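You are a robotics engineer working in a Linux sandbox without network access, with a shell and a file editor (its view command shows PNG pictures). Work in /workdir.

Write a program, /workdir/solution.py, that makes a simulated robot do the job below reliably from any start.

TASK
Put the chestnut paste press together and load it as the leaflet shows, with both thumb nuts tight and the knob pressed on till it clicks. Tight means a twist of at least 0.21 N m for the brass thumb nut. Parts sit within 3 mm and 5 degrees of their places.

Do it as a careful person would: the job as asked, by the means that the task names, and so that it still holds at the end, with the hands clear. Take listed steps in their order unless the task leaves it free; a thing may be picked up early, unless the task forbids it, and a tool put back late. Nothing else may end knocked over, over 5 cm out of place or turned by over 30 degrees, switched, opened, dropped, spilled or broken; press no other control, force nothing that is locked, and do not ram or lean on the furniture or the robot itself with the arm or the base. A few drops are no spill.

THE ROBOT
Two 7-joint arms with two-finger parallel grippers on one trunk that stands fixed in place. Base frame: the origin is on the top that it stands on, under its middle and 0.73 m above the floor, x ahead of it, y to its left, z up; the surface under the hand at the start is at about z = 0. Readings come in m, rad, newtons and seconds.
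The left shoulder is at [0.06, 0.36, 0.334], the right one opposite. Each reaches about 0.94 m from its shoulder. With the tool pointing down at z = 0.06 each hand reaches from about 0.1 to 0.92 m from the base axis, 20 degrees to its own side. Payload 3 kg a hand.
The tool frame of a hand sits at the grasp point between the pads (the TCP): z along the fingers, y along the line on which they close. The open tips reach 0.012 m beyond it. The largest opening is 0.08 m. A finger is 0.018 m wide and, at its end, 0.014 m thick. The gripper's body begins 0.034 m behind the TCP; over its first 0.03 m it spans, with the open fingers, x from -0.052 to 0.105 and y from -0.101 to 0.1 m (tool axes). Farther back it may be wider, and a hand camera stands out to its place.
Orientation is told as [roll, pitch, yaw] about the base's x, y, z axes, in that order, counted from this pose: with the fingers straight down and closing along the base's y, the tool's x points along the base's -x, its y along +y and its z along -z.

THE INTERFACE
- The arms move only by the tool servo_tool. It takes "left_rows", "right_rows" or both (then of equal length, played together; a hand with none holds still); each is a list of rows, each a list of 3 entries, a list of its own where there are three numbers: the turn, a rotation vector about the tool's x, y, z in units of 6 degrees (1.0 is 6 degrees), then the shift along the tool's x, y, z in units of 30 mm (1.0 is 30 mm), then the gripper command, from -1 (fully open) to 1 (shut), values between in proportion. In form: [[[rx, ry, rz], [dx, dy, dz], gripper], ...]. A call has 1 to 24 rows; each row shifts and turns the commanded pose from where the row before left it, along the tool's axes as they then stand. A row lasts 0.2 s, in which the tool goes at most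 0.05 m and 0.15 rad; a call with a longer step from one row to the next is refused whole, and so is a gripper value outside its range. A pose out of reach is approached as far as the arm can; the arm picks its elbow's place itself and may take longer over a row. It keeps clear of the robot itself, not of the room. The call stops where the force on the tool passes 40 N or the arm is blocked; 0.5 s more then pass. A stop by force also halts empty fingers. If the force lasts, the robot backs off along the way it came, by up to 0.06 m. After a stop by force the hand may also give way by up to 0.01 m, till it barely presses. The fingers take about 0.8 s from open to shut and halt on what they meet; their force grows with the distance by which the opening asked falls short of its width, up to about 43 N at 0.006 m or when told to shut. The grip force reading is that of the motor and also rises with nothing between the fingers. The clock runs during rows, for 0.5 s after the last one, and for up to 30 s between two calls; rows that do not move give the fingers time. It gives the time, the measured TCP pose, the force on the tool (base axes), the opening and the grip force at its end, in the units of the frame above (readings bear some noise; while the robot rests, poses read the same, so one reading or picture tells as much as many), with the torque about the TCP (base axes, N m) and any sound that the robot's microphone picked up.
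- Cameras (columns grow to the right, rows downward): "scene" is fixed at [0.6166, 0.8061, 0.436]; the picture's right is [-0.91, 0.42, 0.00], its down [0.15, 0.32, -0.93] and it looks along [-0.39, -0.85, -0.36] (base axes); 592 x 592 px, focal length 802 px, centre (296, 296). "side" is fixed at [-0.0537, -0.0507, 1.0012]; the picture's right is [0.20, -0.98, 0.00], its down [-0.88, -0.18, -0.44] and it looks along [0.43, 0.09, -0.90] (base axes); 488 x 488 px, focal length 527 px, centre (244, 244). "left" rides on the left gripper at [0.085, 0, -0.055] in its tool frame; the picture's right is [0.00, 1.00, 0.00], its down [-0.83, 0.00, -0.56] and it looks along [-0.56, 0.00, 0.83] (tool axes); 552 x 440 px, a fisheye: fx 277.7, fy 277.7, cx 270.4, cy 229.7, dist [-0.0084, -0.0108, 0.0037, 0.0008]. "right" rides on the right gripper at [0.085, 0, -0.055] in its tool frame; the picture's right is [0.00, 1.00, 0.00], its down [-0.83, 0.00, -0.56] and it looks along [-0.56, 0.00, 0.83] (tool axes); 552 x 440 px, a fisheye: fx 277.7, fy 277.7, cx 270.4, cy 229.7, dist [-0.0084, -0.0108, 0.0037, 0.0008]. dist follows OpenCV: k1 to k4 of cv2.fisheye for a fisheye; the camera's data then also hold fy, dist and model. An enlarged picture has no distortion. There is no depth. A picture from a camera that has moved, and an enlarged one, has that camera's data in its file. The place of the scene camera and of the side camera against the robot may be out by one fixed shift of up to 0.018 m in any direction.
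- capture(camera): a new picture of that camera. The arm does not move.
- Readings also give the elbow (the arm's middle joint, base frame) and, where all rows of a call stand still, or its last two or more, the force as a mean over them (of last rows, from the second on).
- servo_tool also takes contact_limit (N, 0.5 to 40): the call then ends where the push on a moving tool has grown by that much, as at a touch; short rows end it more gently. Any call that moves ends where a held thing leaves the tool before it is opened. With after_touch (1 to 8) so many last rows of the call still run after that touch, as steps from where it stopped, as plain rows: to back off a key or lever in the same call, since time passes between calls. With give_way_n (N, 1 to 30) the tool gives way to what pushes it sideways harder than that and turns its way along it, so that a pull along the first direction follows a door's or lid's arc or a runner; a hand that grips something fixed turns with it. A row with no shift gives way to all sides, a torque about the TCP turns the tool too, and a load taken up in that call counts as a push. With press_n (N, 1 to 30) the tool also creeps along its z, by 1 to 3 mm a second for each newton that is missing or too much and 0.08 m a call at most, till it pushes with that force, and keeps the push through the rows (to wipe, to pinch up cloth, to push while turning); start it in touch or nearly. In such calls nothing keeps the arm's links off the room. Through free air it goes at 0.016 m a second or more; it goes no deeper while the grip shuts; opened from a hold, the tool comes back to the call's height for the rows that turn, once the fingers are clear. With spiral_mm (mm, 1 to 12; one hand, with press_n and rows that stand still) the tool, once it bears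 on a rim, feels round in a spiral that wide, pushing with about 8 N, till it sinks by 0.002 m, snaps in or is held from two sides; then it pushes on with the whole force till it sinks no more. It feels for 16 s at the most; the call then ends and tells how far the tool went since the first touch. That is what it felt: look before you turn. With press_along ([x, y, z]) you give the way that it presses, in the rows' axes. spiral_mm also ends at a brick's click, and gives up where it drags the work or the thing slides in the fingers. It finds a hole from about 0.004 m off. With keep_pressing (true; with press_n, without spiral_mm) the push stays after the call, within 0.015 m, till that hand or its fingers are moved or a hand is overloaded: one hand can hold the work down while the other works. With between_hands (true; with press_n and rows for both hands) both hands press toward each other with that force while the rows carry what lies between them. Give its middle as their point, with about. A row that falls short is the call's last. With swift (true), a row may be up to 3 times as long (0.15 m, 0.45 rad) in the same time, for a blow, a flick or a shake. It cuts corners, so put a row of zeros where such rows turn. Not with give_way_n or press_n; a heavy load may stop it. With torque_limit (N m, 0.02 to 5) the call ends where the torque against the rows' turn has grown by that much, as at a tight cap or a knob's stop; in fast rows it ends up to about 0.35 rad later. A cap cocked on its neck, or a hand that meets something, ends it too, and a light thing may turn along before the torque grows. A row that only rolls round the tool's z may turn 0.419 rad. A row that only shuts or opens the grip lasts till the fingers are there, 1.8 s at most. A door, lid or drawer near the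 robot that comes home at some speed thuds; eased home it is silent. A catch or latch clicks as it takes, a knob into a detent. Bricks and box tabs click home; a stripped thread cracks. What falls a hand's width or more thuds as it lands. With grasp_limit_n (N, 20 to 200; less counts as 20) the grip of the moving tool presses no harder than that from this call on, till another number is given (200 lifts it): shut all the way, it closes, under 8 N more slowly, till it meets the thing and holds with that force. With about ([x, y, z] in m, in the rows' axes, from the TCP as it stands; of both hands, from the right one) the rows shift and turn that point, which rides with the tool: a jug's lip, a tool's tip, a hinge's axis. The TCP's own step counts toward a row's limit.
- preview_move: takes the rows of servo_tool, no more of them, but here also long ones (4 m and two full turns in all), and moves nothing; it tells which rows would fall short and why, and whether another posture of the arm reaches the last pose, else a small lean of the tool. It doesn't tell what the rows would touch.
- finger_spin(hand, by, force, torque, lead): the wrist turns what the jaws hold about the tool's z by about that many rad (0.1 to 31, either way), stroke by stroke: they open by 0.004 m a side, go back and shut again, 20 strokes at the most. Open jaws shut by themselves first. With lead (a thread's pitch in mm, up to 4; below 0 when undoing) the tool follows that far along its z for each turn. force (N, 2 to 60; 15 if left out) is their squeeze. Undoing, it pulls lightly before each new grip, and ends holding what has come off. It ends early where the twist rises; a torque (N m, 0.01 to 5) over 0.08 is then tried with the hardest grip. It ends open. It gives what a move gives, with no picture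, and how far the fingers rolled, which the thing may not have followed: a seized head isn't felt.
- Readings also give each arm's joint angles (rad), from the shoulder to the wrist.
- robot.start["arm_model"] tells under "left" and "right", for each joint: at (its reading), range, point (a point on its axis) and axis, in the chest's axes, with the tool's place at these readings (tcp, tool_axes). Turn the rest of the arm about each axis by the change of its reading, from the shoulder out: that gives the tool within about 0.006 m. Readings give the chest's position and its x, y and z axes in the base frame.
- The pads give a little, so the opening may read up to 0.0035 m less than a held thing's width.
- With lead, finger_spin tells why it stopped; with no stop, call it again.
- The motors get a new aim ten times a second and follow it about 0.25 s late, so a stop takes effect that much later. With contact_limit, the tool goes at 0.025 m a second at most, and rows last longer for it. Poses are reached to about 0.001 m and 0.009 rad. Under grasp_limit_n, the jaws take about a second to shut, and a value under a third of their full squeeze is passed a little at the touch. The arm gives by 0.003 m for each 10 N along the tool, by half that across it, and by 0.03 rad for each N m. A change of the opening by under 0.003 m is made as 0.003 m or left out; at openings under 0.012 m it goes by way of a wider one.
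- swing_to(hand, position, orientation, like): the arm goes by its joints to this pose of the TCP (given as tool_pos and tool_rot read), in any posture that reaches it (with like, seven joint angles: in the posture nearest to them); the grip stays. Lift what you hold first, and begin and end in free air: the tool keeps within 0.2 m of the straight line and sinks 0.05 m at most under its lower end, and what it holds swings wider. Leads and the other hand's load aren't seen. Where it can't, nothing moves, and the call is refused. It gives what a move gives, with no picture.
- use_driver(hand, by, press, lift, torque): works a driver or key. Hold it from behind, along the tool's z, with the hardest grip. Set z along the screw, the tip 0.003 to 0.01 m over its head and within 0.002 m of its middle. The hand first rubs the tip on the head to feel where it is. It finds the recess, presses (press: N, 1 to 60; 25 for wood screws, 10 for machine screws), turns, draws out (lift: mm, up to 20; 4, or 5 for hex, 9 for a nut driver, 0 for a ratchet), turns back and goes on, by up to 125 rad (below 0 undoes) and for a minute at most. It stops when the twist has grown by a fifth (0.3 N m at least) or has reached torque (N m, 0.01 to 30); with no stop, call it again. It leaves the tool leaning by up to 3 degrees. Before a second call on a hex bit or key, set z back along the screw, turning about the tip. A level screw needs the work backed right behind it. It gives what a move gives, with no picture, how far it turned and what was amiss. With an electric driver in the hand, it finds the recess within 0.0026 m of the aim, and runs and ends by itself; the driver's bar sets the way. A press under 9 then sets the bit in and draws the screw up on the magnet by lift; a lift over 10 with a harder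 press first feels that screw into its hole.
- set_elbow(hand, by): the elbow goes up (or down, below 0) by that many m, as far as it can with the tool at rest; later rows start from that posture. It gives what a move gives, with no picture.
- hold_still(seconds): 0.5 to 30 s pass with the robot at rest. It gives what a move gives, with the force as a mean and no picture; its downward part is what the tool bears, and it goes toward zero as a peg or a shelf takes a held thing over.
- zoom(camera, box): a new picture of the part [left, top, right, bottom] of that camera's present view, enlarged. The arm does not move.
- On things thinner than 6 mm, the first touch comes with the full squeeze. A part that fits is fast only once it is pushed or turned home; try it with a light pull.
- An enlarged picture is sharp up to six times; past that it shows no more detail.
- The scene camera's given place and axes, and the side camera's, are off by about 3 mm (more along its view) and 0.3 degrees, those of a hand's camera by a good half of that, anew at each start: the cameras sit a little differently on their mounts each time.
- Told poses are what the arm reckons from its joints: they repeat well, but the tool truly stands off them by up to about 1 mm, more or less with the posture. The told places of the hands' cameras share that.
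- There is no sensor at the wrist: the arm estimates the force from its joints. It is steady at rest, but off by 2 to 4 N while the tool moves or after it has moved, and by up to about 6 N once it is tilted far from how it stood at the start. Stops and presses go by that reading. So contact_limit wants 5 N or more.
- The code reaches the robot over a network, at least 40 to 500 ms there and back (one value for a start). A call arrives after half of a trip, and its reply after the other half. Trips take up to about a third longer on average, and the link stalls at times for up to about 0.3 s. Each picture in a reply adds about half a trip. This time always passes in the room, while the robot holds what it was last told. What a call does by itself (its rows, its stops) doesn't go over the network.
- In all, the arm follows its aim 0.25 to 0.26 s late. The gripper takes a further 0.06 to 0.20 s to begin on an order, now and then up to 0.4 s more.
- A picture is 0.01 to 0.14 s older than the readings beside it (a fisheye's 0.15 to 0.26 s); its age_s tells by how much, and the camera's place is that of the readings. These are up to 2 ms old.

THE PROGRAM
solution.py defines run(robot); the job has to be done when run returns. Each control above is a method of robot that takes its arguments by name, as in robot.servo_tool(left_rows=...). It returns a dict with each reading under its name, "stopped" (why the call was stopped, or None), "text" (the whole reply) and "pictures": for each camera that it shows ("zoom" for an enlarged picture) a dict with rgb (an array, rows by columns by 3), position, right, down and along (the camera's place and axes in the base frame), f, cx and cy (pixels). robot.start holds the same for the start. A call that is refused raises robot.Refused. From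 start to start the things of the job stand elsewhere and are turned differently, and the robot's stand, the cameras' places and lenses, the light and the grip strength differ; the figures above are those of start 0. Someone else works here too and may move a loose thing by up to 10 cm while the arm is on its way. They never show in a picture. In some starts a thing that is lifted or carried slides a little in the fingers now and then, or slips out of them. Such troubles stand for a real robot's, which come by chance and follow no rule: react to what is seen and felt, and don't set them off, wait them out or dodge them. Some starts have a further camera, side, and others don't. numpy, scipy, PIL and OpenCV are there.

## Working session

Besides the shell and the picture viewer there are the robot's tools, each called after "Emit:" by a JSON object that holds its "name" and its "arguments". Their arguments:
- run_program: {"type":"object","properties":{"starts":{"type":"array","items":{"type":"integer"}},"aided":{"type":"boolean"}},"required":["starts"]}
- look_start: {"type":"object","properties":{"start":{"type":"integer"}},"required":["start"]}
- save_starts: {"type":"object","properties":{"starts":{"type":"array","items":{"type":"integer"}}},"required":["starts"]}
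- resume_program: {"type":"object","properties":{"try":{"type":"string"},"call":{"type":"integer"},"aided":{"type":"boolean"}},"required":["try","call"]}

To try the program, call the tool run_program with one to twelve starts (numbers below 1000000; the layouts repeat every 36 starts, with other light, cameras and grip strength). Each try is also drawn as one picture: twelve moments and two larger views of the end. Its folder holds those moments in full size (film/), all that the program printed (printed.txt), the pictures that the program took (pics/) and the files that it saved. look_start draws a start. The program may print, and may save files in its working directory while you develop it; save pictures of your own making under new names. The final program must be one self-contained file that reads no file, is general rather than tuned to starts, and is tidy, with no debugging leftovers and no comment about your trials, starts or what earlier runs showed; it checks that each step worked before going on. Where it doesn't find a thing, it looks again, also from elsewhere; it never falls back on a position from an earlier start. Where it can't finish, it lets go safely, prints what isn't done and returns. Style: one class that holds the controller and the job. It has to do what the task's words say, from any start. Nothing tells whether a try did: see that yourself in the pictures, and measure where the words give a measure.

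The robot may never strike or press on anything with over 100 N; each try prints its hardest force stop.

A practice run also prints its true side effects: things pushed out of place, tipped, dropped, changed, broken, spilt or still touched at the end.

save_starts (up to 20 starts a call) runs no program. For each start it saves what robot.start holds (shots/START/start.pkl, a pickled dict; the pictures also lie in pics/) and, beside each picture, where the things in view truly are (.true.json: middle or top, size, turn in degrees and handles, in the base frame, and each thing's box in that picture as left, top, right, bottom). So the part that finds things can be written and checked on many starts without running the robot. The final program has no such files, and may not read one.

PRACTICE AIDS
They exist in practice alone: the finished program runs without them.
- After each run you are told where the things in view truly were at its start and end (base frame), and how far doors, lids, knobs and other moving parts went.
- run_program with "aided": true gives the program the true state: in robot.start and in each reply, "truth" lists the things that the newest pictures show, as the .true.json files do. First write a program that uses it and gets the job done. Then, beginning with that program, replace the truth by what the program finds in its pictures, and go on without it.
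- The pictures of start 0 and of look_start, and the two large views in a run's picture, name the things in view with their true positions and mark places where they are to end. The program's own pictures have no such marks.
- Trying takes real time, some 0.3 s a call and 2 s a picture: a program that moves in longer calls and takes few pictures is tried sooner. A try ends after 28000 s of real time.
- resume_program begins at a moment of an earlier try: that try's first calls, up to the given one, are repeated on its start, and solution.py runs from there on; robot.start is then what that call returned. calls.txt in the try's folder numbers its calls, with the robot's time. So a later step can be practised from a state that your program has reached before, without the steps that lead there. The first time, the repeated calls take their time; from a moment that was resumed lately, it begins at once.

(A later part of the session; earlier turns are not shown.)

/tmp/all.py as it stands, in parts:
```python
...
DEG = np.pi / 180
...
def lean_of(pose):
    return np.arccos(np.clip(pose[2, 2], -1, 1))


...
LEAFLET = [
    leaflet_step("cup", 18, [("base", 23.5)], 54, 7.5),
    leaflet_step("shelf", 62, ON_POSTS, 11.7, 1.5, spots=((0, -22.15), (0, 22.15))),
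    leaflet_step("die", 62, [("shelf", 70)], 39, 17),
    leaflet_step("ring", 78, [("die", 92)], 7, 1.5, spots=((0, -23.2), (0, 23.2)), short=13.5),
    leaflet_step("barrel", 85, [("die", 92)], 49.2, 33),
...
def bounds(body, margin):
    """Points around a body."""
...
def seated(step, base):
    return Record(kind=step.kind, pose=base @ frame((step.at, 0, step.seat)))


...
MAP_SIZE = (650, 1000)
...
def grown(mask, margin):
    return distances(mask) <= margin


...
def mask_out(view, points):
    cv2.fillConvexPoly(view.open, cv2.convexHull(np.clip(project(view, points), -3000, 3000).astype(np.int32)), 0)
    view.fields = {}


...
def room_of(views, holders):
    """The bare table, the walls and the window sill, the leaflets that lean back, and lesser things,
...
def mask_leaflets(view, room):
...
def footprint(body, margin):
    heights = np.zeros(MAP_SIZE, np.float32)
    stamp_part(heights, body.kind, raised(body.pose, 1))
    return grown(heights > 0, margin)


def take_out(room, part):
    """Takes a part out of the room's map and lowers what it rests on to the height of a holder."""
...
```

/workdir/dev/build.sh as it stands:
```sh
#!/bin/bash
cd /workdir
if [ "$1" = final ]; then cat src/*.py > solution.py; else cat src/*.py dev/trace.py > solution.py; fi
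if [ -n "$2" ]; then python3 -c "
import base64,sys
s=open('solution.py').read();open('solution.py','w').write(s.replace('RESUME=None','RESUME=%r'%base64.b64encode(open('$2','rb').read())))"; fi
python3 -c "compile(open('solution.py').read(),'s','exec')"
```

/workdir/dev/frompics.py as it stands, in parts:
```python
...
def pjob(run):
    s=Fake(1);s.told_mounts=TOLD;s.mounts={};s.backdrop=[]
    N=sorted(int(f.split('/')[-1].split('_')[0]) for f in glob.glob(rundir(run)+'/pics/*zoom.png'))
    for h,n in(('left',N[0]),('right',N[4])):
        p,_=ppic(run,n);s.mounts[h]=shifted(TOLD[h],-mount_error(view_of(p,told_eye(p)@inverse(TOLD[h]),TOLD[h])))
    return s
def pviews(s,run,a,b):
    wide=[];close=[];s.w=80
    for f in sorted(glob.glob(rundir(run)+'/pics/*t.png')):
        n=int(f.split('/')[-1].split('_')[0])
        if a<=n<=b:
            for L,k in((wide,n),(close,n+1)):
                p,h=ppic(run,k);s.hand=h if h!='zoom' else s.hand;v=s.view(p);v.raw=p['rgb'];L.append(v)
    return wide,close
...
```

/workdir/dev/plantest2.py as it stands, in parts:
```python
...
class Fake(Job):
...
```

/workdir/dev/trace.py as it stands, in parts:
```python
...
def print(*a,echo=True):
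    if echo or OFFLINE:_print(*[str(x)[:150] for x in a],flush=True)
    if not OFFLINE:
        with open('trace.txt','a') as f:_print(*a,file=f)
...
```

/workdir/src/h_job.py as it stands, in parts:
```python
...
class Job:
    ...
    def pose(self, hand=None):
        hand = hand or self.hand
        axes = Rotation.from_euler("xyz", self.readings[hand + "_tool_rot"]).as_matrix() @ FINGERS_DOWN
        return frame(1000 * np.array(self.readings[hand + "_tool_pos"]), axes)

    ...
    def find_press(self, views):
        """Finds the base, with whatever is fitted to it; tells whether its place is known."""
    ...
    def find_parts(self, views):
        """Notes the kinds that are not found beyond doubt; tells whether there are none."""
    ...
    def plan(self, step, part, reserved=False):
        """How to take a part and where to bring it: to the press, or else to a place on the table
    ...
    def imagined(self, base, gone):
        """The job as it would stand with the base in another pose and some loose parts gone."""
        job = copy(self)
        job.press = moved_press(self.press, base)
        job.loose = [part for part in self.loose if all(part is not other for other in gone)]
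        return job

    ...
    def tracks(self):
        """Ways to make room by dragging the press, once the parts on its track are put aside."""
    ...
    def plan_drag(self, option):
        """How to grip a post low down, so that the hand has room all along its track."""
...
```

Emit:
{"name": "run_program", "arguments": {"starts": [20,21,22,23]}}

```text
start 20: the program ran to its end; ended at 2223 s after 1381 calls; force stops 0; side effects: none; picture: runs/059_start20/film.png
truly, at the start (base frame, m): press base middle [0.284, 0.21, 0.089], turned -153.0 degrees; catch cup middle [0.11, 0.235, 0.01], turned -138.0 degrees; barrel shelf middle [0.242, 0.445, 0.019], turned 1.0 degrees; perforated die middle [0.091, -0.172, 0.015], turned 3.0 degrees; red seal ring middle [0.331, -0.024, 0.004], turned 87.0 degrees; clear barrel middle [0.333, -0.204, 0.025], turned 82.0 degrees; chestnut paste roll middle [0.283, 0.047, 0.018], turned 120.0 degrees; piston middle [0.449, -0.017, 0.043], turned -141.0 degrees; long sleeve middle [0.382, 0.518, 0.053], turned -92.0 degrees; long sleeve middle [0.38, 0.462, 0.053], turned -92.0 degrees; top bar middle [0.242, 0.531, 0.02], turned 1.0 degrees; guide bush middle [0.114, -0.056, 0.009], turned 26.0 degrees; brass thumb nut middle [0.356, -0.122, 0.007], turned 132.0 degrees; brass thumb nut middle [-0.014, 0.108, 0.007], turned 76.0 degrees; round knob middle [0.498, -0.126, 0.013], turned 18.0 degrees; press leaflet middle [0.528, 0.242, 0.133], turned -92.0 degrees
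truly, at the end (base frame, m): press base middle [0.285, 0.209, 0.089], turned -153.0 degrees; catch cup middle [0.284, 0.209, 0.028], turned 177.0 degrees; barrel shelf middle [0.284, 0.209, 0.066], turned -153.0 degrees; perforated die middle [0.285, 0.209, 0.077], turned -42.0 degrees; red seal ring middle [0.285, 0.209, 0.081], turned 71.0 degrees; clear barrel middle [0.285, 0.209, 0.11], turned -25.0 degrees; chestnut paste roll middle [0.284, 0.21, 0.109], turned -79.0 degrees; piston middle [0.285, 0.209, 0.169], turned -106.0 degrees; long sleeve middle [0.229, 0.181, 0.111], turned 109.0 degrees; long sleeve middle [0.34, 0.237, 0.111], turned -115.0 degrees; top bar middle [0.285, 0.21, 0.157], turned 26.0 degrees; guide bush middle [0.285, 0.21, 0.161], turned -58.0 degrees; brass thumb nut middle [0.229, 0.182, 0.169], turned 178.0 degrees; brass thumb nut middle [0.34, 0.237, 0.169], turned 11.0 degrees; round knob middle [0.285, 0.209, 0.215], turned 95.0 degrees
truly, parts that move: window sash turns from 0 (shut) to 80 (open) degrees: 0 at the start, 0 to 0 on the way, 0 at the end
die: the arm fell short of its aim
barrel: the barrel is not where it was
paste: it has slipped out of the fingers
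paste: it has slipped out of the fingers
sleeve: it has slipped out of the fingers

start 21: the program ran to its end; ended at 1436 s after 856 calls; force stops 0; side effects: none; picture: runs/059_start21/film.png
truly, at the start (base frame, m): press base middle [0.376, 0.196, 0.089], turned -77.0 degrees; catch cup middle [0.203, 0.229, 0.01], turned -79.0 degrees; barrel shelf middle [0.282, 0.401, 0.019], turned 31.0 degrees; perforated die middle [0.401, -0.16, 0.015], turned -81.0 degrees; red seal ring middle [0.293, 0.045, 0.004], turned 86.0 degrees; clear barrel middle [0.554, -0.01, 0.025], turned -98.0 degrees; chestnut paste roll middle [0.513, -0.222, 0.018], turned 47.0 degrees; piston middle [0.323, -0.027, 0.043], turned 76.0 degrees; long sleeve middle [0.413, 0.428, 0.053], turned -95.0 degrees; long sleeve middle [0.408, 0.373, 0.053], turned -95.0 degrees; top bar middle [0.237, 0.474, 0.02], turned 31.0 degrees; guide bush middle [0.408, -0.274, 0.009], turned -154.0 degrees; brass thumb nut middle [0.214, 0.029, 0.007], turned -15.0 degrees; brass thumb nut middle [0.284, -0.154, 0.007], turned 169.0 degrees; round knob middle [0.245, -0.04, 0.013], turned 28.0 degrees; press leaflet middle [0.582, 0.258, 0.133], turned -85.0 degrees
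truly, at the end (base frame, m): press base middle [0.376, 0.196, 0.089], turned -77.0 degrees; catch cup middle [0.376, 0.196, 0.028], turned -86.0 degrees; barrel shelf middle [0.376, 0.196, 0.066], turned -77.0 degrees; perforated die middle [0.377, 0.195, 0.077], turned 3.0 degrees; red seal ring middle [0.377, 0.195, 0.081], turned -120.0 degrees; clear barrel middle [0.376, 0.196, 0.11], turned -75.0 degrees; chestnut paste roll middle [0.376, 0.197, 0.109], turned 142.0 degrees; piston middle [0.377, 0.195, 0.169], turned 110.0 degrees; long sleeve middle [0.362, 0.257, 0.111], turned 141.0 degrees; long sleeve middle [0.39, 0.137, 0.111], turned -83.0 degrees; top bar middle [0.376, 0.196, 0.157], turned 103.0 degrees; guide bush middle [0.377, 0.195, 0.161], turned -129.0 degrees; brass thumb nut middle [0.39, 0.136, 0.169], turned 4.0 degrees; brass thumb nut middle [0.361, 0.257, 0.169], turned -143.0 degrees; round knob middle [0.377, 0.195, 0.215], turned -38.0 degrees
truly, parts that move: window sash turns from 0 (shut) to 80 (open) degrees: 0 at the start, 0 to 0 on the way, 0 at the end

start 22: the program ran to its end; ended at 1410 s after 991 calls; force stops 0; side effects: none; picture: runs/059_start22/film.png
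truly, at the start (base frame, m): press base middle [0.317, 0.294, 0.089], turned -62.0 degrees; catch cup middle [0.17, 0.046, 0.01], turned 70.0 degrees; barrel shelf middle [0.276, 0.469, 0.019], turned 15.0 degrees; perforated die middle [0.171, -0.125, 0.015], turned 19.0 degrees; red seal ring middle [0.627, -0.04, 0.004], turned 100.0 degrees; clear barrel middle [0.322, 0.086, 0.025], turned -171.0 degrees; chestnut paste roll middle [0.328, -0.025, 0.018], turned -126.0 degrees; piston middle [0.539, 0.051, 0.043], turned -78.0 degrees; long sleeve middle [0.398, 0.511, 0.053], turned -83.0 degrees; long sleeve middle [0.404, 0.456, 0.053], turned -83.0 degrees; top bar middle [0.254, 0.553, 0.02], turned 15.0 degrees; guide bush middle [0.17, 0.175, 0.009], turned -76.0 degrees; brass thumb nut middle [0.113, 0.147, 0.007], turned -107.0 degrees; brass thumb nut middle [0.246, -0.106, 0.007], turned 79.0 degrees; round knob middle [0.543, -0.015, 0.013], turned 15.0 degrees; peg block middle [0.401, 0.484, 0.015], turned -83.0 degrees
truly, at the end (base frame, m): press base middle [0.315, 0.294, 0.089], turned -61.0 degrees; catch cup middle [0.314, 0.294, 0.028], turned -31.0 degrees; barrel shelf middle [0.315, 0.294, 0.066], turned 119.0 degrees; perforated die middle [0.316, 0.293, 0.077], turned -24.0 degrees; red seal ring middle [0.317, 0.293, 0.081], turned -132.0 degrees; clear barrel middle [0.316, 0.294, 0.11], turned -52.0 degrees; chestnut paste roll middle [0.315, 0.293, 0.109], turned -127.0 degrees; piston middle [0.315, 0.294, 0.169], turned -61.0 degrees; long sleeve middle [0.345, 0.239, 0.111], turned -78.0 degrees; long sleeve middle [0.285, 0.348, 0.111], turned -134.0 degrees; top bar middle [0.316, 0.294, 0.157], turned -61.0 degrees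; guide bush middle [0.316, 0.294, 0.161], turned -33.0 degrees; brass thumb nut middle [0.345, 0.24, 0.169], turned -115.0 degrees; brass thumb nut middle [0.285, 0.348, 0.169], turned 100.0 degrees; round knob middle [0.315, 0.294, 0.215], turned -36.0 degrees
truly, parts that move: window sash turns from 0 (shut) to 80 (open) degrees: 0 at the start, 0 to 0 on the way, 0 at the end
shelf: the shelf is not where it was

start 23: the program ran to its end; ended at 997 s after 532 calls; force stops 0; side effects: none; picture: runs/059_start23/film.png
truly, at the start (base frame, m): press base middle [0.336, 0.159, 0.089], turned 0.0 degrees; catch cup middle [0.345, 0.038, 0.01], turned -4.0 degrees; barrel shelf middle [0.278, 0.32, 0.019], turned 4.0 degrees; perforated die middle [0.149, -0.258, 0.015], turned -85.0 degrees; red seal ring middle [0.579, -0.138, 0.004], turned -26.0 degrees; clear barrel middle [0.287, -0.119, 0.025], turned 72.0 degrees; chestnut paste roll middle [0.18, 0.241, 0.018], turned 70.0 degrees; piston middle [0.16, 0.113, 0.043], turned 17.0 degrees; long sleeve middle [0.424, 0.334, 0.053], turned -96.0 degrees; long sleeve middle [0.419, 0.278, 0.053], turned -96.0 degrees; top bar middle [0.273, 0.406, 0.02], turned 4.0 degrees; guide bush middle [0.145, -0.029, 0.009], turned -17.0 degrees; brass thumb nut middle [0.354, -0.129, 0.007], turned -33.0 degrees; brass thumb nut middle [0.216, 0.029, 0.007], turned -22.0 degrees; round knob middle [0.492, -0.144, 0.013], turned -174.0 degrees; paste board middle [0.406, -0.035, 0.002], turned -90.0 degrees
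truly, at the end (base frame, m): press base middle [0.336, 0.159, 0.089], turned 0.0 degrees; catch cup middle [0.336, 0.158, 0.028], turned 25.0 degrees; barrel shelf middle [0.302, 0.245, 0.004], turned 3.0 degrees; perforated die middle [0.149, -0.258, 0.015], turned -85.0 degrees; red seal ring middle [0.579, -0.138, 0.004], turned -26.0 degrees; clear barrel middle [0.287, -0.119, 0.025], turned 72.0 degrees; chestnut paste roll middle [0.422, -0.118, 0.018], turned 15.0 degrees; piston middle [0.509, -0.27, 0.043], turned -44.0 degrees; long sleeve middle [0.424, 0.334, 0.053], turned -96.0 degrees; long sleeve middle [0.419, 0.278, 0.053], turned -96.0 degrees; top bar middle [0.273, 0.406, 0.02], turned 4.0 degrees; guide bush middle [0.42, -0.18, 0.009], turned 72.0 degrees; brass thumb nut middle [0.354, -0.129, 0.007], turned -33.0 degrees; brass thumb nut middle [0.27, -0.24, 0.007], turned -101.0 degrees; round knob middle [0.492, -0.144, 0.013], turned -174.0 degrees
truly, parts that move: window sash turns from 0 (shut) to 80 (open) degrees: 0 at the start, 0 to 0 on the way, 0 at the end
shelf: it has slipped out of the fingers
shelf: no hand can bring it to its place
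shelf: no hand can bring it to its place
Not done: shelf, die, ring, barrel, paste, piston, sleeve, sleeve, bar, bush, nut, nut, knob
```

View /workdir/runs/059_start23/film.png

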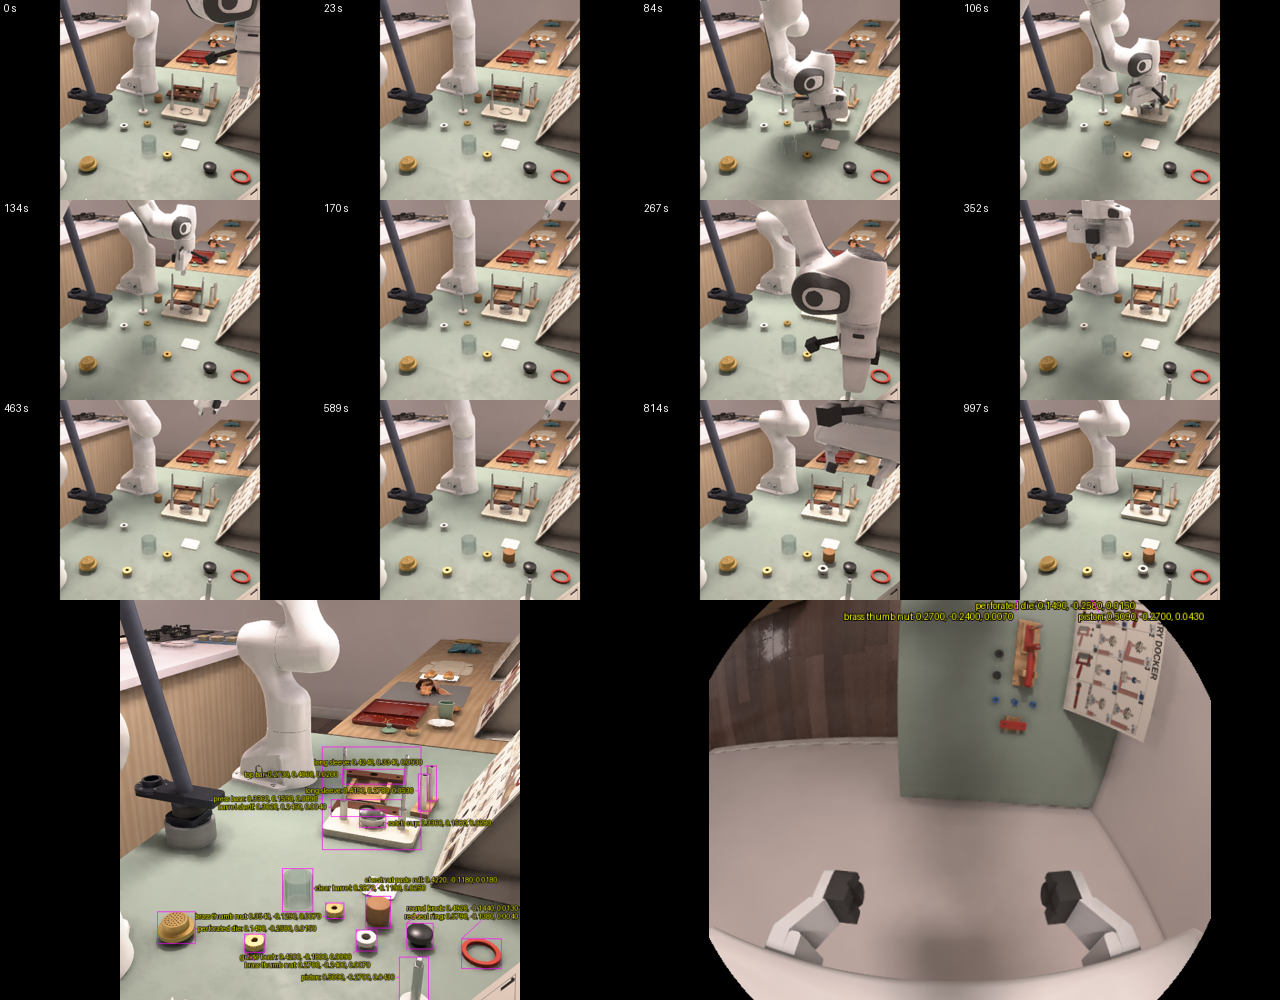

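```bash
cd /workdir; cat src/g_plan.py; cat src/d_room.py | sed -n 1,106p
```

```text
# ----------------------------------------------------------------------------------------------
# Planning
# ----------------------------------------------------------------------------------------------

TILTS = np.array([0, 12, -12, 24, -24, -30, 36, -36, 48, 54, 60]) * DEG
RELAY_COST = 7
EASY_REACH = (300, 690)
DRAG_LEVER = 200
DRAG_GRIP = leaflet_step("sleeve", 70, ON_POSTS, 18, 16)
WAYPOINTS = [(-0.5, 2.5), (-0.05, 2.05), (-0.5, 1.5)]
FALLEN_TILTS = np.array([0, -12, 12, -24, 24, -30, -36, 36, 48, 60]) * DEG
CARRY_TILTS = np.array([0, -15, 15, -30, 30, 48]) * DEG
CARRY_COST = 45
TIPPING = 63 * DEG


def grasp_of(step, spot, tilt):
    """The tool's pose in the frame of the part that it holds."""
    axes = tool_axes(0, tilt)
    reach = 6 * abs(np.cos(tilt)) + 9 * abs(np.sin(tilt))
    height = step.tip + (reach if abs(tilt) < 130 * DEG else -reach)
    return frame((*spot, height) - (FINGER_TIP - 6) * axes[:, 2], axes)


def hold_on(step, lying, middle, axes, width):
    """A grip around some point of a fallen part, as deep as the table allows."""
    tool = frame(middle - 5 * axes[:, 2], axes)
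    sag = max(2.5 - apply(tool, hand_skin(width)[len(HAND_SKIN):])[:, 2].min(), 0)
    return Record(step=leaflet_step(step.kind, step.seat, step.gates, width, SHAPES[step.kind].height),
                  grasp=inverse(lying) @ raised(tool, sag), picks={})


def drop_of(hold, rest):
    """How far above a pose on the table a part has to be let go, as the hand can't follow it down."""
    return max(2.4 - apply(rest @ hold.grasp, hand_skin(hold.step.width + 8))[:, 2].min(), 0)


def turns_of(step, lean):
    """Ways to grip a fallen part and put it down turned towards upright."""
    form, ways = SHAPES[step.kind], []
    steady = np.arctan2(form.tubes[0, 2], form.height / 2)
    grips = HEAD_GRIPS[step.kind] if lean > UPSIDE_DOWN else SIDE_GRIPS[step.kind]
    for (height, width), tilt, side in product(grips, FALLEN_TILTS, (1, -1)):
        lying = resting(step.kind, -side * lean, 0)
        hold = hold_on(step, lying, apply(lying, (0, 0, height)), tool_axes(0, tilt), width)
        for left in {max(lean - turn * DEG, 0) for turn in (125, 105, 90, 75)}:
            rest = resting(step.kind, -side * left, 0)
            drop = drop_of(hold, rest)
            if drop < 20:
                cost = (12 * left + drop / 4) / steady + 3 * abs(tilt)
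                ways.append(Record(hold=hold, rest=raised(rest, drop), cost=cost))
    return ways


def carries_of(step, lean):
    """Ways to carry a fallen part off as it lies. Jaws that come askew turn it as they shut."""
    form, lying, ways = SHAPES[step.kind], resting(step.kind, lean, 0), []
    surface = apply(lying, np.vstack([circle(radius, z) for _, _, radius, low, high in form.tubes
                                      for z in np.linspace(low, high, int((high - low) / 4) + 2)]))
    heights = form.height * np.array([0.5, 0.12, 0.88] if form.height > 60 else [0.5])
    for height, skew, tilt in product(heights, range(0, 360, 90 if step.kind == "paste" else 30), CARRY_TILTS):
        tool = frame(apply(lying, (0, 0, height)), tool_axes(skew * DEG, tilt))
        along, across, _ = apply(inverse(tool), surface).T
        low, high = np.percentile(across[abs(along) < 11], (0, 100))
        if high - low < 70:
            hold = hold_on(step, lying, apply(tool, (0, (low + high) / 2, 0)), tool[:3, :3], round(high - low))
            hold.step.slack = hold.step.width - 4
            cost = CARRY_COST + 3 * abs(tilt) + 10 * abs(np.sin(2 * skew * DEG)) + abs(height - form.height / 2) / 10
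            ways.append(Record(hold=hold, rest=lying, cost=cost))
    return ways


def tips_of(step, pose):
    """Ways to grip a slab that lies askew across its width, and to put it down so that it tips flat."""
    _, half_width, _, thickness = SHAPES[step.kind].slab
    roll, _, yaw = Rotation.from_matrix(pose[:3, :3]).as_euler("xyz")
    level = np.round(roll / np.pi) * np.pi
    rest, ways = resting(step.kind, level + np.clip(roll - level, -TIPPING, TIPPING), 0), []
    width = round(2 * half_width * abs(np.cos(roll)) + thickness * abs(np.sin(roll)))
    height = half_width - 8 if width < 2 * thickness else 4 - half_width * abs(np.sin(roll))
    for at, higher, side, tilt in product((-64, -36, 36, 64), (0, 4), (0, np.pi), CARRY_TILTS):
        middle = apply(pose, (at, 0, thickness / 2)) + (0, 0, height + higher)
        hold = hold_on(step, pose, middle, tool_axes(yaw + side, tilt), width)
        hold.step.slack = width - 4
        cost = CARRY_COST + 3 * abs(tilt) + abs(at) / 10 + higher
        ways.append(Record(hold=hold, rest=raised(rest, drop_of(hold, rest)), cost=cost))
    return ways


def tilt_cost(tilt, at_press):
    """A hand that is tilted far sees badly how its load stands over the press."""
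    return 12 * abs(tilt) + 55 * max(abs(tilt) - 12 * DEG, 0) * at_press


def fits_hand(kind, grasp):
    """Whether a part that is held in a grasp leaves the body of the hand free."""
    form, points = SHAPES[kind], apply(grasp, HAND_SKIN)
    within = (abs(points[:, :2]) < form.slab[:2]).all(1) if form.slab else norm(points[:, :2]) < form.radius
    return not (within & (abs(points[:, 2] - form.height / 2) < form.height / 2 + 3)).any()


def grasp_on(part, grasp):
    """The tool's pose for a grasp of a part, leaving aside a slight lean of the part."""
    if lean_of(part.pose) > 4 * DEG:
        return part.pose @ grasp
    return frame(apply(part.pose, grasp[:3, 3]), spin(2, yaw_of(part.pose)) @ grasp[:3, :3])


def arm_is_clear(maps, hand, joints):
    """Whether forearm and wrist touch nothing, and the bulge at their side nothing in the room."""
    elbow, wrist, lower = limbs(hand, joints)
    spine = np.vstack([np.linspace(elbow, wrist, 9), apply(forward(hand, joints), [(0, 0, -207)])])
    bulge = wrist + FOREARM_BULGE * (1, SIDES[hand], 1) @ (lower @ spin(2, SIDES[hand] * joints[4])).T
    under = maps.arm[cell_of(bulge)]
    return ((maps.arm[cell_of(spine)] < spine[:, 2] - 62).all() and from_pole(spine).min() > 100
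            and ((under < bulge[:, 2] - 58) | np.isin(under, IDLE_ARM_TOPS)).all())


def descent_to(maps, hand, tool, skin, crest):
    """The postures in which an arm goes down to a pose from the height crest, and their cost; None
    if it can't."""
    if clearance(maps, apply(tool, skin[::25])) < 2:
        return None
    points = apply(tool, skin)
    room, out = clearance(maps, points - (0, 0, 0.8)), way_out(maps.brink, points)
    if room > 0 and out.any():
        room = min(room, clearance(maps, points + (0, 0, 55)), clearance(maps, points + out + (0, 0, 20)))
    if room < 2:
        return None
    line, worst = [None], norm(out) / 30
    for rise in np.linspace(0, max(crest - tool[2, 3], 30), 5):
        joints, strain = easiest_posture(hand, shifted(tool, out * (rise > 0) + (0, 0, rise)), line[-1])
        if joints is None or not arm_is_clear(maps, hand, joints):
            return None
        line.append(joints)
        worst = max(worst, strain)
    if not arm_is_clear(maps, hand, nearest_posture(hand, tool, line[-1])):
        return None
    return Record(hand=hand, tool=tool, low=line[1], high=line[-1], cost=worst + 20 / room)


def free_roll(maps, hand, joints, skin):
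    """How far the tool can roll back and forth from a posture without touching anything."""
    pose, ends = forward(hand, joints), []
    for way in (-0.1, 0.1):
        roll = 0
        while (way * SIDES[hand] * (joints[6] + SIDES[hand] * roll - np.mean([JOINT_LOW[6], JOINT_HIGH[6]])) < 0.23
               and clearance(maps, apply(pose @ upright((0, 0, 0), roll + way), skin)) >= 4):
            roll += way
        ends.append(roll)
    return ends


def swing_room(maps, hand, start, goal, skin):
    """The clearance of a swing between two postures, with some height to spare; -1 if the arm touches."""
    line = np.linspace(start, goal, 5 + int(abs(goal - start).max() / 0.08))
    if not all(arm_is_clear(maps, hand, joints) for joints in line[1:-1:2]):
        return -1
    return min(clearance(maps, apply(raised(forward(hand, joints), -25), skin)) for joints in line)


def stray(hand, start, goal):
    """How far the tool leaves the straight line in a swing."""
    path = np.array([forward(hand, joints)[:3, 3] for joints in np.linspace(start, goal, 9)])
    return norm(path - np.linspace(path[0], path[-1], 9)).max()


def route(maps, hand, start, goal, skin):
    """The shortest chain of swings to a posture that keeps clear of the room; empty if there is none.
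    What is too close to something at the start only has to get no closer."""
    if swing_room(maps, hand, start, start, skin) < 0:
        points = apply(raised(forward(hand, start), -25), skin)
        skin = skin[[clearance(maps, point[None]) >= 6 for point in points]]
    stops = [start, goal] + [np.array([q1, q2, 0, q4, 0, np.pi - q2 - q4, q7])
                             for q1 in np.arange(-1.6, 1.3, 0.4) for q2, q4 in WAYPOINTS
                             for q7 in np.linspace(start[6], goal[6], 3)]
    ends = min(swing_room(maps, hand, joints, joints, skin) for joints in (start, goal))
    for needed in np.unique(np.clip((30, 10, 4), 0, max(ends, 0)))[::-1]:
        queue, reached = [(0, 0, [0])], set()
        while queue:
            _, length, chain = heappop(queue)
            here = chain[-1]
            if here in reached or (here and swing_room(maps, hand, stops[chain[-2]], stops[here], skin) < needed):
                continue
            if here == 1:
                return [stops[index] for index in chain[1:]]
            reached.add(here)
            for index, joints in enumerate(stops):
                longer = length + 1 + norm(joints - stops[here])
                if index not in reached:
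                    heappush(queue, (longer + norm(goal - joints) + (index != 1), longer, chain + [index]))
    return []


def dragged(base, at, way):
    """The poses that the base goes through as one of its posts is pulled along a straight way."""
    poses, count = [base], int(norm(way) / 10)
    for _ in range(count):
        shift = way @ poses[-1][:3, :3] / count
        poses.append(poses[-1] @ upright(shift + (at, 0, 0), np.sign(at) * shift[1] / DRAG_LEVER) @ frame((-at, 0, 0)))
    return poses


def crampedness(base):
    """How far the posts stand from where a hand works with ease; past 1, hardly any can."""
    posts = apply(base, [(-POST, 0, 0), (POST, 0, 0)])
    spans = np.array([norm((posts - shoulder(hand))[:, :2]) for hand in SIDES])
    return np.maximum((EASY_REACH[0] - spans) / 25, (spans - EASY_REACH[1]) / 62).min(0).max(initial=0)


def free_places(kind, taken, tall):
    """Poses in which a part can stand on the table, well clear of the cells that are taken. Those
    come first that lie between the arms and away from the tall cells."""
    crowded = grown(taken, 12)
    places = lattice((150, 480, 0), 30) + (390, 0, 0)
    rank = norm((places - (400, 0, 0)) * (1.5, 1, 0)) - 2 * np.minimum(distances(tall)[cell_of(places)], 150)
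    poses = [upright(place, yaw * DEG) for place in places[rank.argsort()]
             for yaw in (range(0, 180, 30) if SHAPES[kind].slab else [0])]
    a, b = SHAPES[kind].slab[:2] if SHAPES[kind].slab else [SHAPES[kind].radius + 10] * 2
    cover = box_skin((-a, a, -b, b, 0, 0), 8)
    return [pose for pose in poses if not crowded[cell_of(apply(pose, cover))].any()]
# ----------------------------------------------------------------------------------------------
# The room as a map of heights
# ----------------------------------------------------------------------------------------------

CELL = 2
MAP_CORNER = np.array([-300, -1000])
MAP_SIZE = (650, 1000)
MARGINS = (0, 2, 4, 6, 10, 14, 20, 30)
ROBOT_FRONT = 200
UNSEEN_FROM = 650
TALLEST = 280
HOLDER_TOP = 14
IDLE_ARM_TOPS = (420, 700)
LEAFLET_SLOPE = 1.65
SILL_DEPTH = 62
SILL_LEVELS = (205, 275)
CELLS = np.moveaxis(np.indices(MAP_SIZE + (1,)), 0, -1)[:, :, 0] * CELL + (*(MAP_CORNER + CELL / 2), 0)


def cell_middles(z):
    return CELLS + (0, 0, z)


def distances(mask):
    return CELL * cv2.distanceTransform((~mask).astype(np.uint8), cv2.DIST_L2, 5).clip(0, sum(MAP_SIZE))


def grown(mask, margin):
    return distances(mask) <= margin


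def cell_of(points):
    index = ((points[..., :2] - MAP_CORNER) // CELL).astype(int)
    return np.clip(index[..., 0], 0, MAP_SIZE[0] - 1), np.clip(index[..., 1], 0, MAP_SIZE[1] - 1)


def stamp(heights, outline, top):
    """Raises the map to top within the convex hull of some points."""
    corners = np.round(((outline[:, :2] - MAP_CORNER) / CELL - 0.5)[:, ::-1] * 16).astype(np.int32)
    patch = cv2.fillConvexPoly(np.zeros(MAP_SIZE, np.uint8), cv2.convexHull(corners), 1, shift=4)
    np.maximum(heights, top, out=heights, where=patch > 0)


def stamp_part(heights, kind, pose):
    form = SHAPES[kind]
    if lean_of(pose) > FALLEN:
        stamp(heights, corners_of(kind, pose), corners_of(kind, pose)[:, 2].max())
    if form.slab:
        a, b, _, top = form.slab
        corners = apply(pose, [(x, y, top) for x in (-a, a) for y in (-b, b)])
        stamp(heights, corners, corners[:, 2].max())
    for x, outline in form.lathes:
        for radius, z in outline:
            rim = apply(pose, circle(radius, z, x))
            stamp(heights, rim, rim[:, 2].max())


@lru_cache(None)
def robot_heights():
    """The robot's feet and the leaning pole between them, with the room that they are to be left."""
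    heights = np.zeros(MAP_SIZE, np.float32)
    stamp(heights, circle(55), 62)
    stamp(heights, np.vstack([circle(12, 0, x, y) for x in (-88, 62) for y in (-18, 18)]), 110)
    for x, _, z in np.linspace(*POLE, 25):
        stamp(heights, np.vstack([circle(34, 0, x), circle(34, 0, -200)]), z + 25)
    for hand in SIDES:
        x, y, _ = shoulder(hand)
        stamp(heights, np.vstack([circle(90, 0, x, y), circle(100, 0, x - 70, y)]), 140)
        stamp(heights, circle(90, 0, x, y), 400)
    return heights


def stamp_idle_arm(heights, hand, angle):
    """The shoulder housing and the upper arm of an arm that waits with its first joint at an angle."""
    x, y, _ = shoulder(hand)
    dx, dy, _ = spin(2, SIDES[hand] * angle) @ (0, 62, 0)
    stamp(heights, np.vstack([circle(92, 0, x + dx, y + dy), circle(92, 0, x - dx, y - dy)]), IDLE_ARM_TOPS[0])
    stamp(heights, circle(90, 0, x, y), IDLE_ARM_TOPS[1])


def widened(heights, margin):
    return cv2.dilate(heights, cv2.getStructuringElement(cv2.MORPH_ELLIPSE, (2 * (margin // CELL) + 1,) * 2))


def maps_of(heights, brink):
    """The map grown sideways: by each of the margins for the hand, and by the forearm's radius.
    From the brink on, a window sill overhangs the table; only the hand may pass under it."""
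    hand = [np.maximum(heights, robot_heights())]
    for more in np.diff(MARGINS):
        hand.append(widened(hand[-1], more))
    solid = np.maximum(heights, np.float32(SILL_LEVELS[1]) * (CELLS[..., 0] > brink))
    return Record(hand=np.array(hand), arm=widened(widened(solid, 24), 24), brink=brink)


def clearance(maps, points):
    """The widest of the margins that the points keep from everything; -1 if they touch."""
    i, j = cell_of(points)
    x, _, z = points.T
    to_sill = maps.brink - x[(z > SILL_LEVELS[0]) & (z < SILL_LEVELS[1])].max(initial=0)
    kept = int(((maps.hand[:, i, j] < z).all(1) & (MARGINS < to_sill)).sum())
    return MARGINS[kept - 1] if kept else -1


def way_out(brink, points):
    """The shift that brings points out from under the sill."""
    return np.array([min(brink - 15 - points[:, 0].max(), 0), 0, 0])
```

```bash
cd /workdir && dev/build.sh; ls runs/059_start23/pics/*t.png | sed 's/.*\///' | tr '\n' ' '; cat > dev/s23.py <<'EOF'
from frompics import *
import pickle,time
def surveyed(s,run,a,b):
    wide,close=pviews(s,run,a,b)
    s.room=room_of(wide,s.room.holders)
    for v in close:mask_leaflets(v,s.room)
    sure=s.find_press(close) and s.find_parts(close)
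    for part in s.press[:1]+s.loose:take_out(s.room,part)
    if sure and s.own_ground.all():s.own_ground=grown(s.room.bare,4)|np.any([footprint(p,80) for p in s.loose],0)
    if not s.fallen:
        s.backdrop=close
        for view,part in product(close,s.loose):mask_out(view,bounds(part,12))
    print(sure,[(p.kind,p.pose[:3,3].round().tolist(),round(lean_of(p.pose)/DEG),round(p.likeness,2)) for p in s.loose if p.kind in s.fallen],flush=True)
    return close
def fresh(run):
    s=pjob(run);s.press=[];s.loose=[];s.own_ground=np.ones(MAP_SIZE,bool);s.room.holders=np.zeros(MAP_SIZE,bool);return s
def save(s,name):pickle.dump({k:v for k,v in s.__dict__.items() if k!='backdrop'},open(f'/tmp/{name}.pkl','wb'))
def load(name):
    s=Fake(1);s.__dict__.update(pickle.load(open(f'/tmp/{name}.pkl','rb')));s.to_do=LEAFLET[len(LEAFLET)-len(s.to_do):];return s
EOF
```

```text
000_left.png 000_right.png 012_left.png 017_left.png 021_left.png 031_right.png 037_right.png 041_right.png 114_right.png 118_right.png 123_right.png 131_left.png 135_left.png 139_left.png 194_right.png 199_right.png 203_right.png 210_left.png 215_left.png 219_left.png 259_left.png 263_left.png 267_left.png 275_right.png 279_right.png 283_right.png 289_right.png 293_right.png 297_right.png 304_left.png 309_left.png 313_left.png 366_right.png 370_right.png 374_right.png 382_left.png 386_left.png 390_left.png 396_left.png 400_left.png 404_left.png 411_right.png 415_right.png 419_right.png 461_left.png 465_left.png 469_left.png 476_right.png 481_right.png 485_right.png 490_right.png 495_right.png 499_right.png 506_left.png 510_left.png 514_left.png 521_left.png 525_left.png 529_left.png 536_right.png 540_right.png 544_right.png 550_right.png 554_right.png 558_right.png 565_left.png 569_left.png 573_left.png 
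```

```bash
cd /workdir && time dev/py <<'EOF'
from s23 import *
run='059_start23';s=fresh(run)
surveyed(s,run,1,42);s.press.append(seated(LEAFLET[0],s.press[0].pose));s.to_do.pop(0);s.fallen={'shelf':[np.array([300,260.])]}
def show(p):return None if not p else (p.part.kind,p.put.stance[:2,3]) if p.part else ('drag',p.way,p.pick.hand,p.cost)
for i,(a,b) in enumerate(((114,140),(461,515))):
    surveyed(s,run,a,b);save(s,f's23_{i}');part=next(p for p in s.loose if p.kind=='shelf');step=s.to_do[0]
    print('plan',s.plan(step,part).cost)
    for o in sorted(s.tracks(),key=lambda o:o.cost):
        print(o.at,o.way[:2].round(),'%.1f'%o.cost,[g.kind for g in o.gone],'drag %.1f'%s.plan_drag(o).cost,'later %.1f'%s.imagined(o.poses[-1],o.gone).plan(step,part).cost,flush=True)
EOF
```

```text
True []
True [('shelf', [303.0, 245.0, 0.0], 0, np.float64(0.75))]
plan inf
-62 [33. 50.] 6.2 ['shelf'] drag 2.4 later inf
-62 [12. 59.] 6.2 ['shelf'] drag 2.5 later inf
-62 [-33.  50.] 6.2 ['shelf'] drag 3.1 later inf
-62 [-12. -59.] 6.2 ['shelf'] drag 17.3 later 30.0
-62 [ 12. -59.] 6.2 ['shelf'] drag 5.4 later 23.5
-62 [ 33. -50.] 6.2 ['shelf'] drag 5.4 later 22.3
62 [-33. -50.] 6.2 ['shelf'] drag 8.3 later 24.2
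62 [-12. -59.] 6.2 ['shelf'] drag 10.7 later 20.5
62 [ 12. -59.] 6.2 ['shelf'] drag 7.6 later 63.8
62 [ 33. -50.] 6.2 ['shelf'] drag 7.9 later 63.8
-62 [ 20. -98.] 7.0 ['shelf'] drag 6.4 later 11.3
-62 [-50.  33.] 8.2 ['paste', 'shelf'] drag 5.7 later inf
-62 [-59. -12.] 8.2 ['piston', 'shelf'] drag 2.8 later inf
-62 [-50. -33.] 8.2 ['piston', 'shelf'] drag 5.2 later inf
-62 [-33. -50.] 8.2 ['nut', 'shelf'] drag 5.3 later inf
62 [-33.  50.] 8.2 ['paste', 'shelf'] drag 1.7 later inf
62 [-50.  33.] 8.2 ['paste', 'shelf'] drag 1.7 later inf
62 [-50. -33.] 8.2 ['piston', 'shelf'] drag 7.0 later 63.8
-62 [-83.  56.] 9.0 ['paste', 'shelf'] drag 5.7 later 63.8
-62 [-98. -20.] 9.0 ['piston', 'shelf'] drag 4.1 later 63.8
-62 [-20. -98.] 9.0 ['nut', 'shelf'] drag 10.7 later 11.7
62 [-83. -56.] 9.0 ['piston', 'shelf'] drag 5.7 later 26.9
62 [-56. -83.] 9.0 ['piston', 'shelf'] drag 4.3 later 22.9
-62 [-116.   78.] 9.8 ['paste', 'shelf'] drag inf later inf
-62 [-137.  -27.] 9.8 ['piston', 'shelf'] drag 10.2 later 27.0
-62 [ -27. -137.] 9.8 ['nut', 'shelf'] drag 11.1 later 6.7
-62 [  27. -137.] 9.8 ['nut', 'shelf'] drag 12.6 later 11.3
-62 [-59.  12.] 10.2 ['paste', 'piston', 'shelf'] drag 1.6 later inf
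62 [-59.  12.] 10.2 ['paste', 'piston', 'shelf'] drag 1.7 later inf
62 [-59. -12.] 10.2 ['paste', 'piston', 'shelf'] drag 4.0 later inf
-62 [-186.  -37.] 10.8 ['piston', 'shelf'] drag inf later 17.9
-62 [ -37. -186.] 10.8 ['nut', 'shelf'] drag 17.3 later 11.5
-62 [-98.  20.] 11.0 ['paste', 'piston', 'shelf'] drag 1.7 later 63.8
-62 [-83. -56.] 11.0 ['nut', 'piston', 'shelf'] drag 5.3 later 63.8
-62 [-56. -83.] 11.0 ['nut', 'piston', 'shelf'] drag 5.7 later 63.8
62 [-83.  56.] 11.0 ['paste', 'piston', 'shelf'] drag 1.7 later 63.8
62 [-98.  20.] 11.0 ['paste', 'piston', 'shelf'] drag 1.7 later inf
62 [-98. -20.] 11.0 ['paste', 'piston', 'shelf'] drag 4.3 later 63.8
-62 [-137.   27.] 11.8 ['paste', 'piston', 'shelf'] drag 4.0 later inf
-62 [-116.  -78.] 11.8 ['nut', 'piston', 'shelf'] drag 10.2 later 25.1
-62 [ -78. -116.] 11.8 ['nut', 'piston', 'shelf'] drag 10.5 later 7.8
62 [-137.   27.] 11.8 ['paste', 'piston', 'shelf'] drag 1.9 later inf
62 [-137.  -27.] 11.8 ['paste', 'piston', 'shelf'] drag 4.3 later 25.5
62 [-116.  -78.] 11.8 ['nut', 'piston', 'shelf'] drag 7.0 later 22.9
62 [ -78. -116.] 11.8 ['nut', 'piston', 'shelf'] drag 11.0 later 18.2
-62 [-186.   37.] 12.8 ['paste', 'piston', 'shelf'] drag 10.4 later 23.2
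-62 [-158. -106.] 12.8 ['nut', 'piston', 'shelf'] drag inf later 6.7
62 [-186.   37.] 12.8 ['paste', 'piston', 'shelf'] drag 2.3 later 18.2
62 [-186.  -37.] 12.8 ['paste', 'piston', 'shelf'] drag 4.0 later 23.0
62 [-158. -106.] 12.8 ['nut', 'piston', 'shelf'] drag 7.0 later 11.4
62 [-106. -158.] 12.8 ['nut', 'piston', 'shelf'] drag 14.9 later 11.8
-62 [-106. -158.] 14.8 ['bush', 'nut', 'piston', 'shelf'] drag 13.5 later 11.5
True [('shelf', [302.0, 245.0, 0.0], 0, np.float64(0.74))]
plan inf
-62 [33. 50.] 6.2 ['shelf'] drag 2.0 later inf
-62 [12. 59.] 6.2 ['shelf'] drag 1.9 later inf
-62 [-33.  50.] 6.2 ['shelf'] drag 1.7 later inf
-62 [-50.  33.] 6.2 ['shelf'] drag 1.6 later inf
-62 [-59.  12.] 6.2 ['shelf'] drag 1.6 later inf
-62 [-59. -12.] 6.2 ['shelf'] drag 2.8 later inf
-62 [-50. -33.] 6.2 ['shelf'] drag 5.2 later inf
-62 [-33. -50.] 6.2 ['shelf'] drag 5.3 later inf
-62 [-12. -59.] 6.2 ['shelf'] drag 17.3 later 30.1
-62 [ 12. -59.] 6.2 ['shelf'] drag 5.4 later 23.8
-62 [ 33. -50.] 6.2 ['shelf'] drag 5.4 later 27.8
62 [-33.  50.] 6.2 ['shelf'] drag 1.7 later inf
62 [-50.  33.] 6.2 ['shelf'] drag 1.7 later inf
62 [-59.  12.] 6.2 ['shelf'] drag 1.7 later inf
62 [-59. -12.] 6.2 ['shelf'] drag 4.0 later inf
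62 [-50. -33.] 6.2 ['shelf'] drag 7.9 later 64.1
62 [-33. -50.] 6.2 ['shelf'] drag 9.8 later 25.0
62 [-12. -59.] 6.2 ['shelf'] drag 11.0 later 20.6
62 [ 12. -59.] 6.2 ['shelf'] drag 7.6 later 64.3
62 [ 33. -50.] 6.2 ['shelf'] drag 9.2 later 64.1
-62 [-83.  56.] 7.0 ['shelf'] drag 1.7 later 64.3
-62 [-98.  20.] 7.0 ['shelf'] drag 1.6 later 64.4
-62 [-98. -20.] 7.0 ['shelf'] drag 2.9 later 64.1
-62 [-83. -56.] 7.0 ['shelf'] drag 5.3 later 64.1
-62 [-56. -83.] 7.0 ['shelf'] drag 6.0 later 64.2
-62 [-20. -98.] 7.0 ['shelf'] drag 10.7 later 11.7
-62 [ 20. -98.] 7.0 ['shelf'] drag 6.4 later 11.3
62 [-83.  56.] 7.0 ['shelf'] drag 1.7 later 64.3
62 [-98.  20.] 7.0 ['shelf'] drag 1.7 later inf
62 [-98. -20.] 7.0 ['shelf'] drag 4.3 later 64.1
62 [-83. -56.] 7.0 ['shelf'] drag 5.7 later 28.2
62 [-56. -83.] 7.0 ['shelf'] drag 4.3 later 23.7
-62 [-116.   78.] 7.8 ['shelf'] drag 2.2 later inf
-62 [-137.   27.] 7.8 ['shelf'] drag 4.0 later inf
-62 [-137.  -27.] 7.8 ['shelf'] drag 10.2 later 27.0
-62 [-116.  -78.] 7.8 ['shelf'] drag 10.2 later 25.1
-62 [ -78. -116.] 7.8 ['shelf'] drag 10.5 later 12.7
-62 [ -27. -137.] 7.8 ['shelf'] drag 11.1 later 6.7
-62 [  27. -137.] 7.8 ['shelf'] drag 12.6 later 11.3
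62 [-137.   27.] 7.8 ['shelf'] drag 1.9 later inf
62 [-137.  -27.] 7.8 ['shelf'] drag 4.3 later 20.6
62 [-116.  -78.] 7.8 ['shelf'] drag 7.9 later 23.5
62 [ -78. -116.] 7.8 ['shelf'] drag 11.0 later 18.6
-62 [-186.   37.] 8.8 ['shelf'] drag 10.4 later 23.2
-62 [-186.  -37.] 8.8 ['shelf'] drag inf later 22.9
-62 [-158. -106.] 8.8 ['shelf'] drag inf later 6.7
-62 [-106. -158.] 8.8 ['shelf'] drag 13.5 later 11.5
-62 [ -37. -186.] 8.8 ['shelf'] drag 17.3 later 11.5
62 [-186.   37.] 8.8 ['shelf'] drag 2.3 later 23.2
62 [-186.  -37.] 8.8 ['shelf'] drag 4.0 later 23.0
62 [-158. -106.] 8.8 ['shelf'] drag 6.2 later 11.4
62 [-106. -158.] 8.8 ['shelf'] drag 14.9 later 11.4
real	8m49.191s
user	8m46.134s
sys	0m4.867s
```

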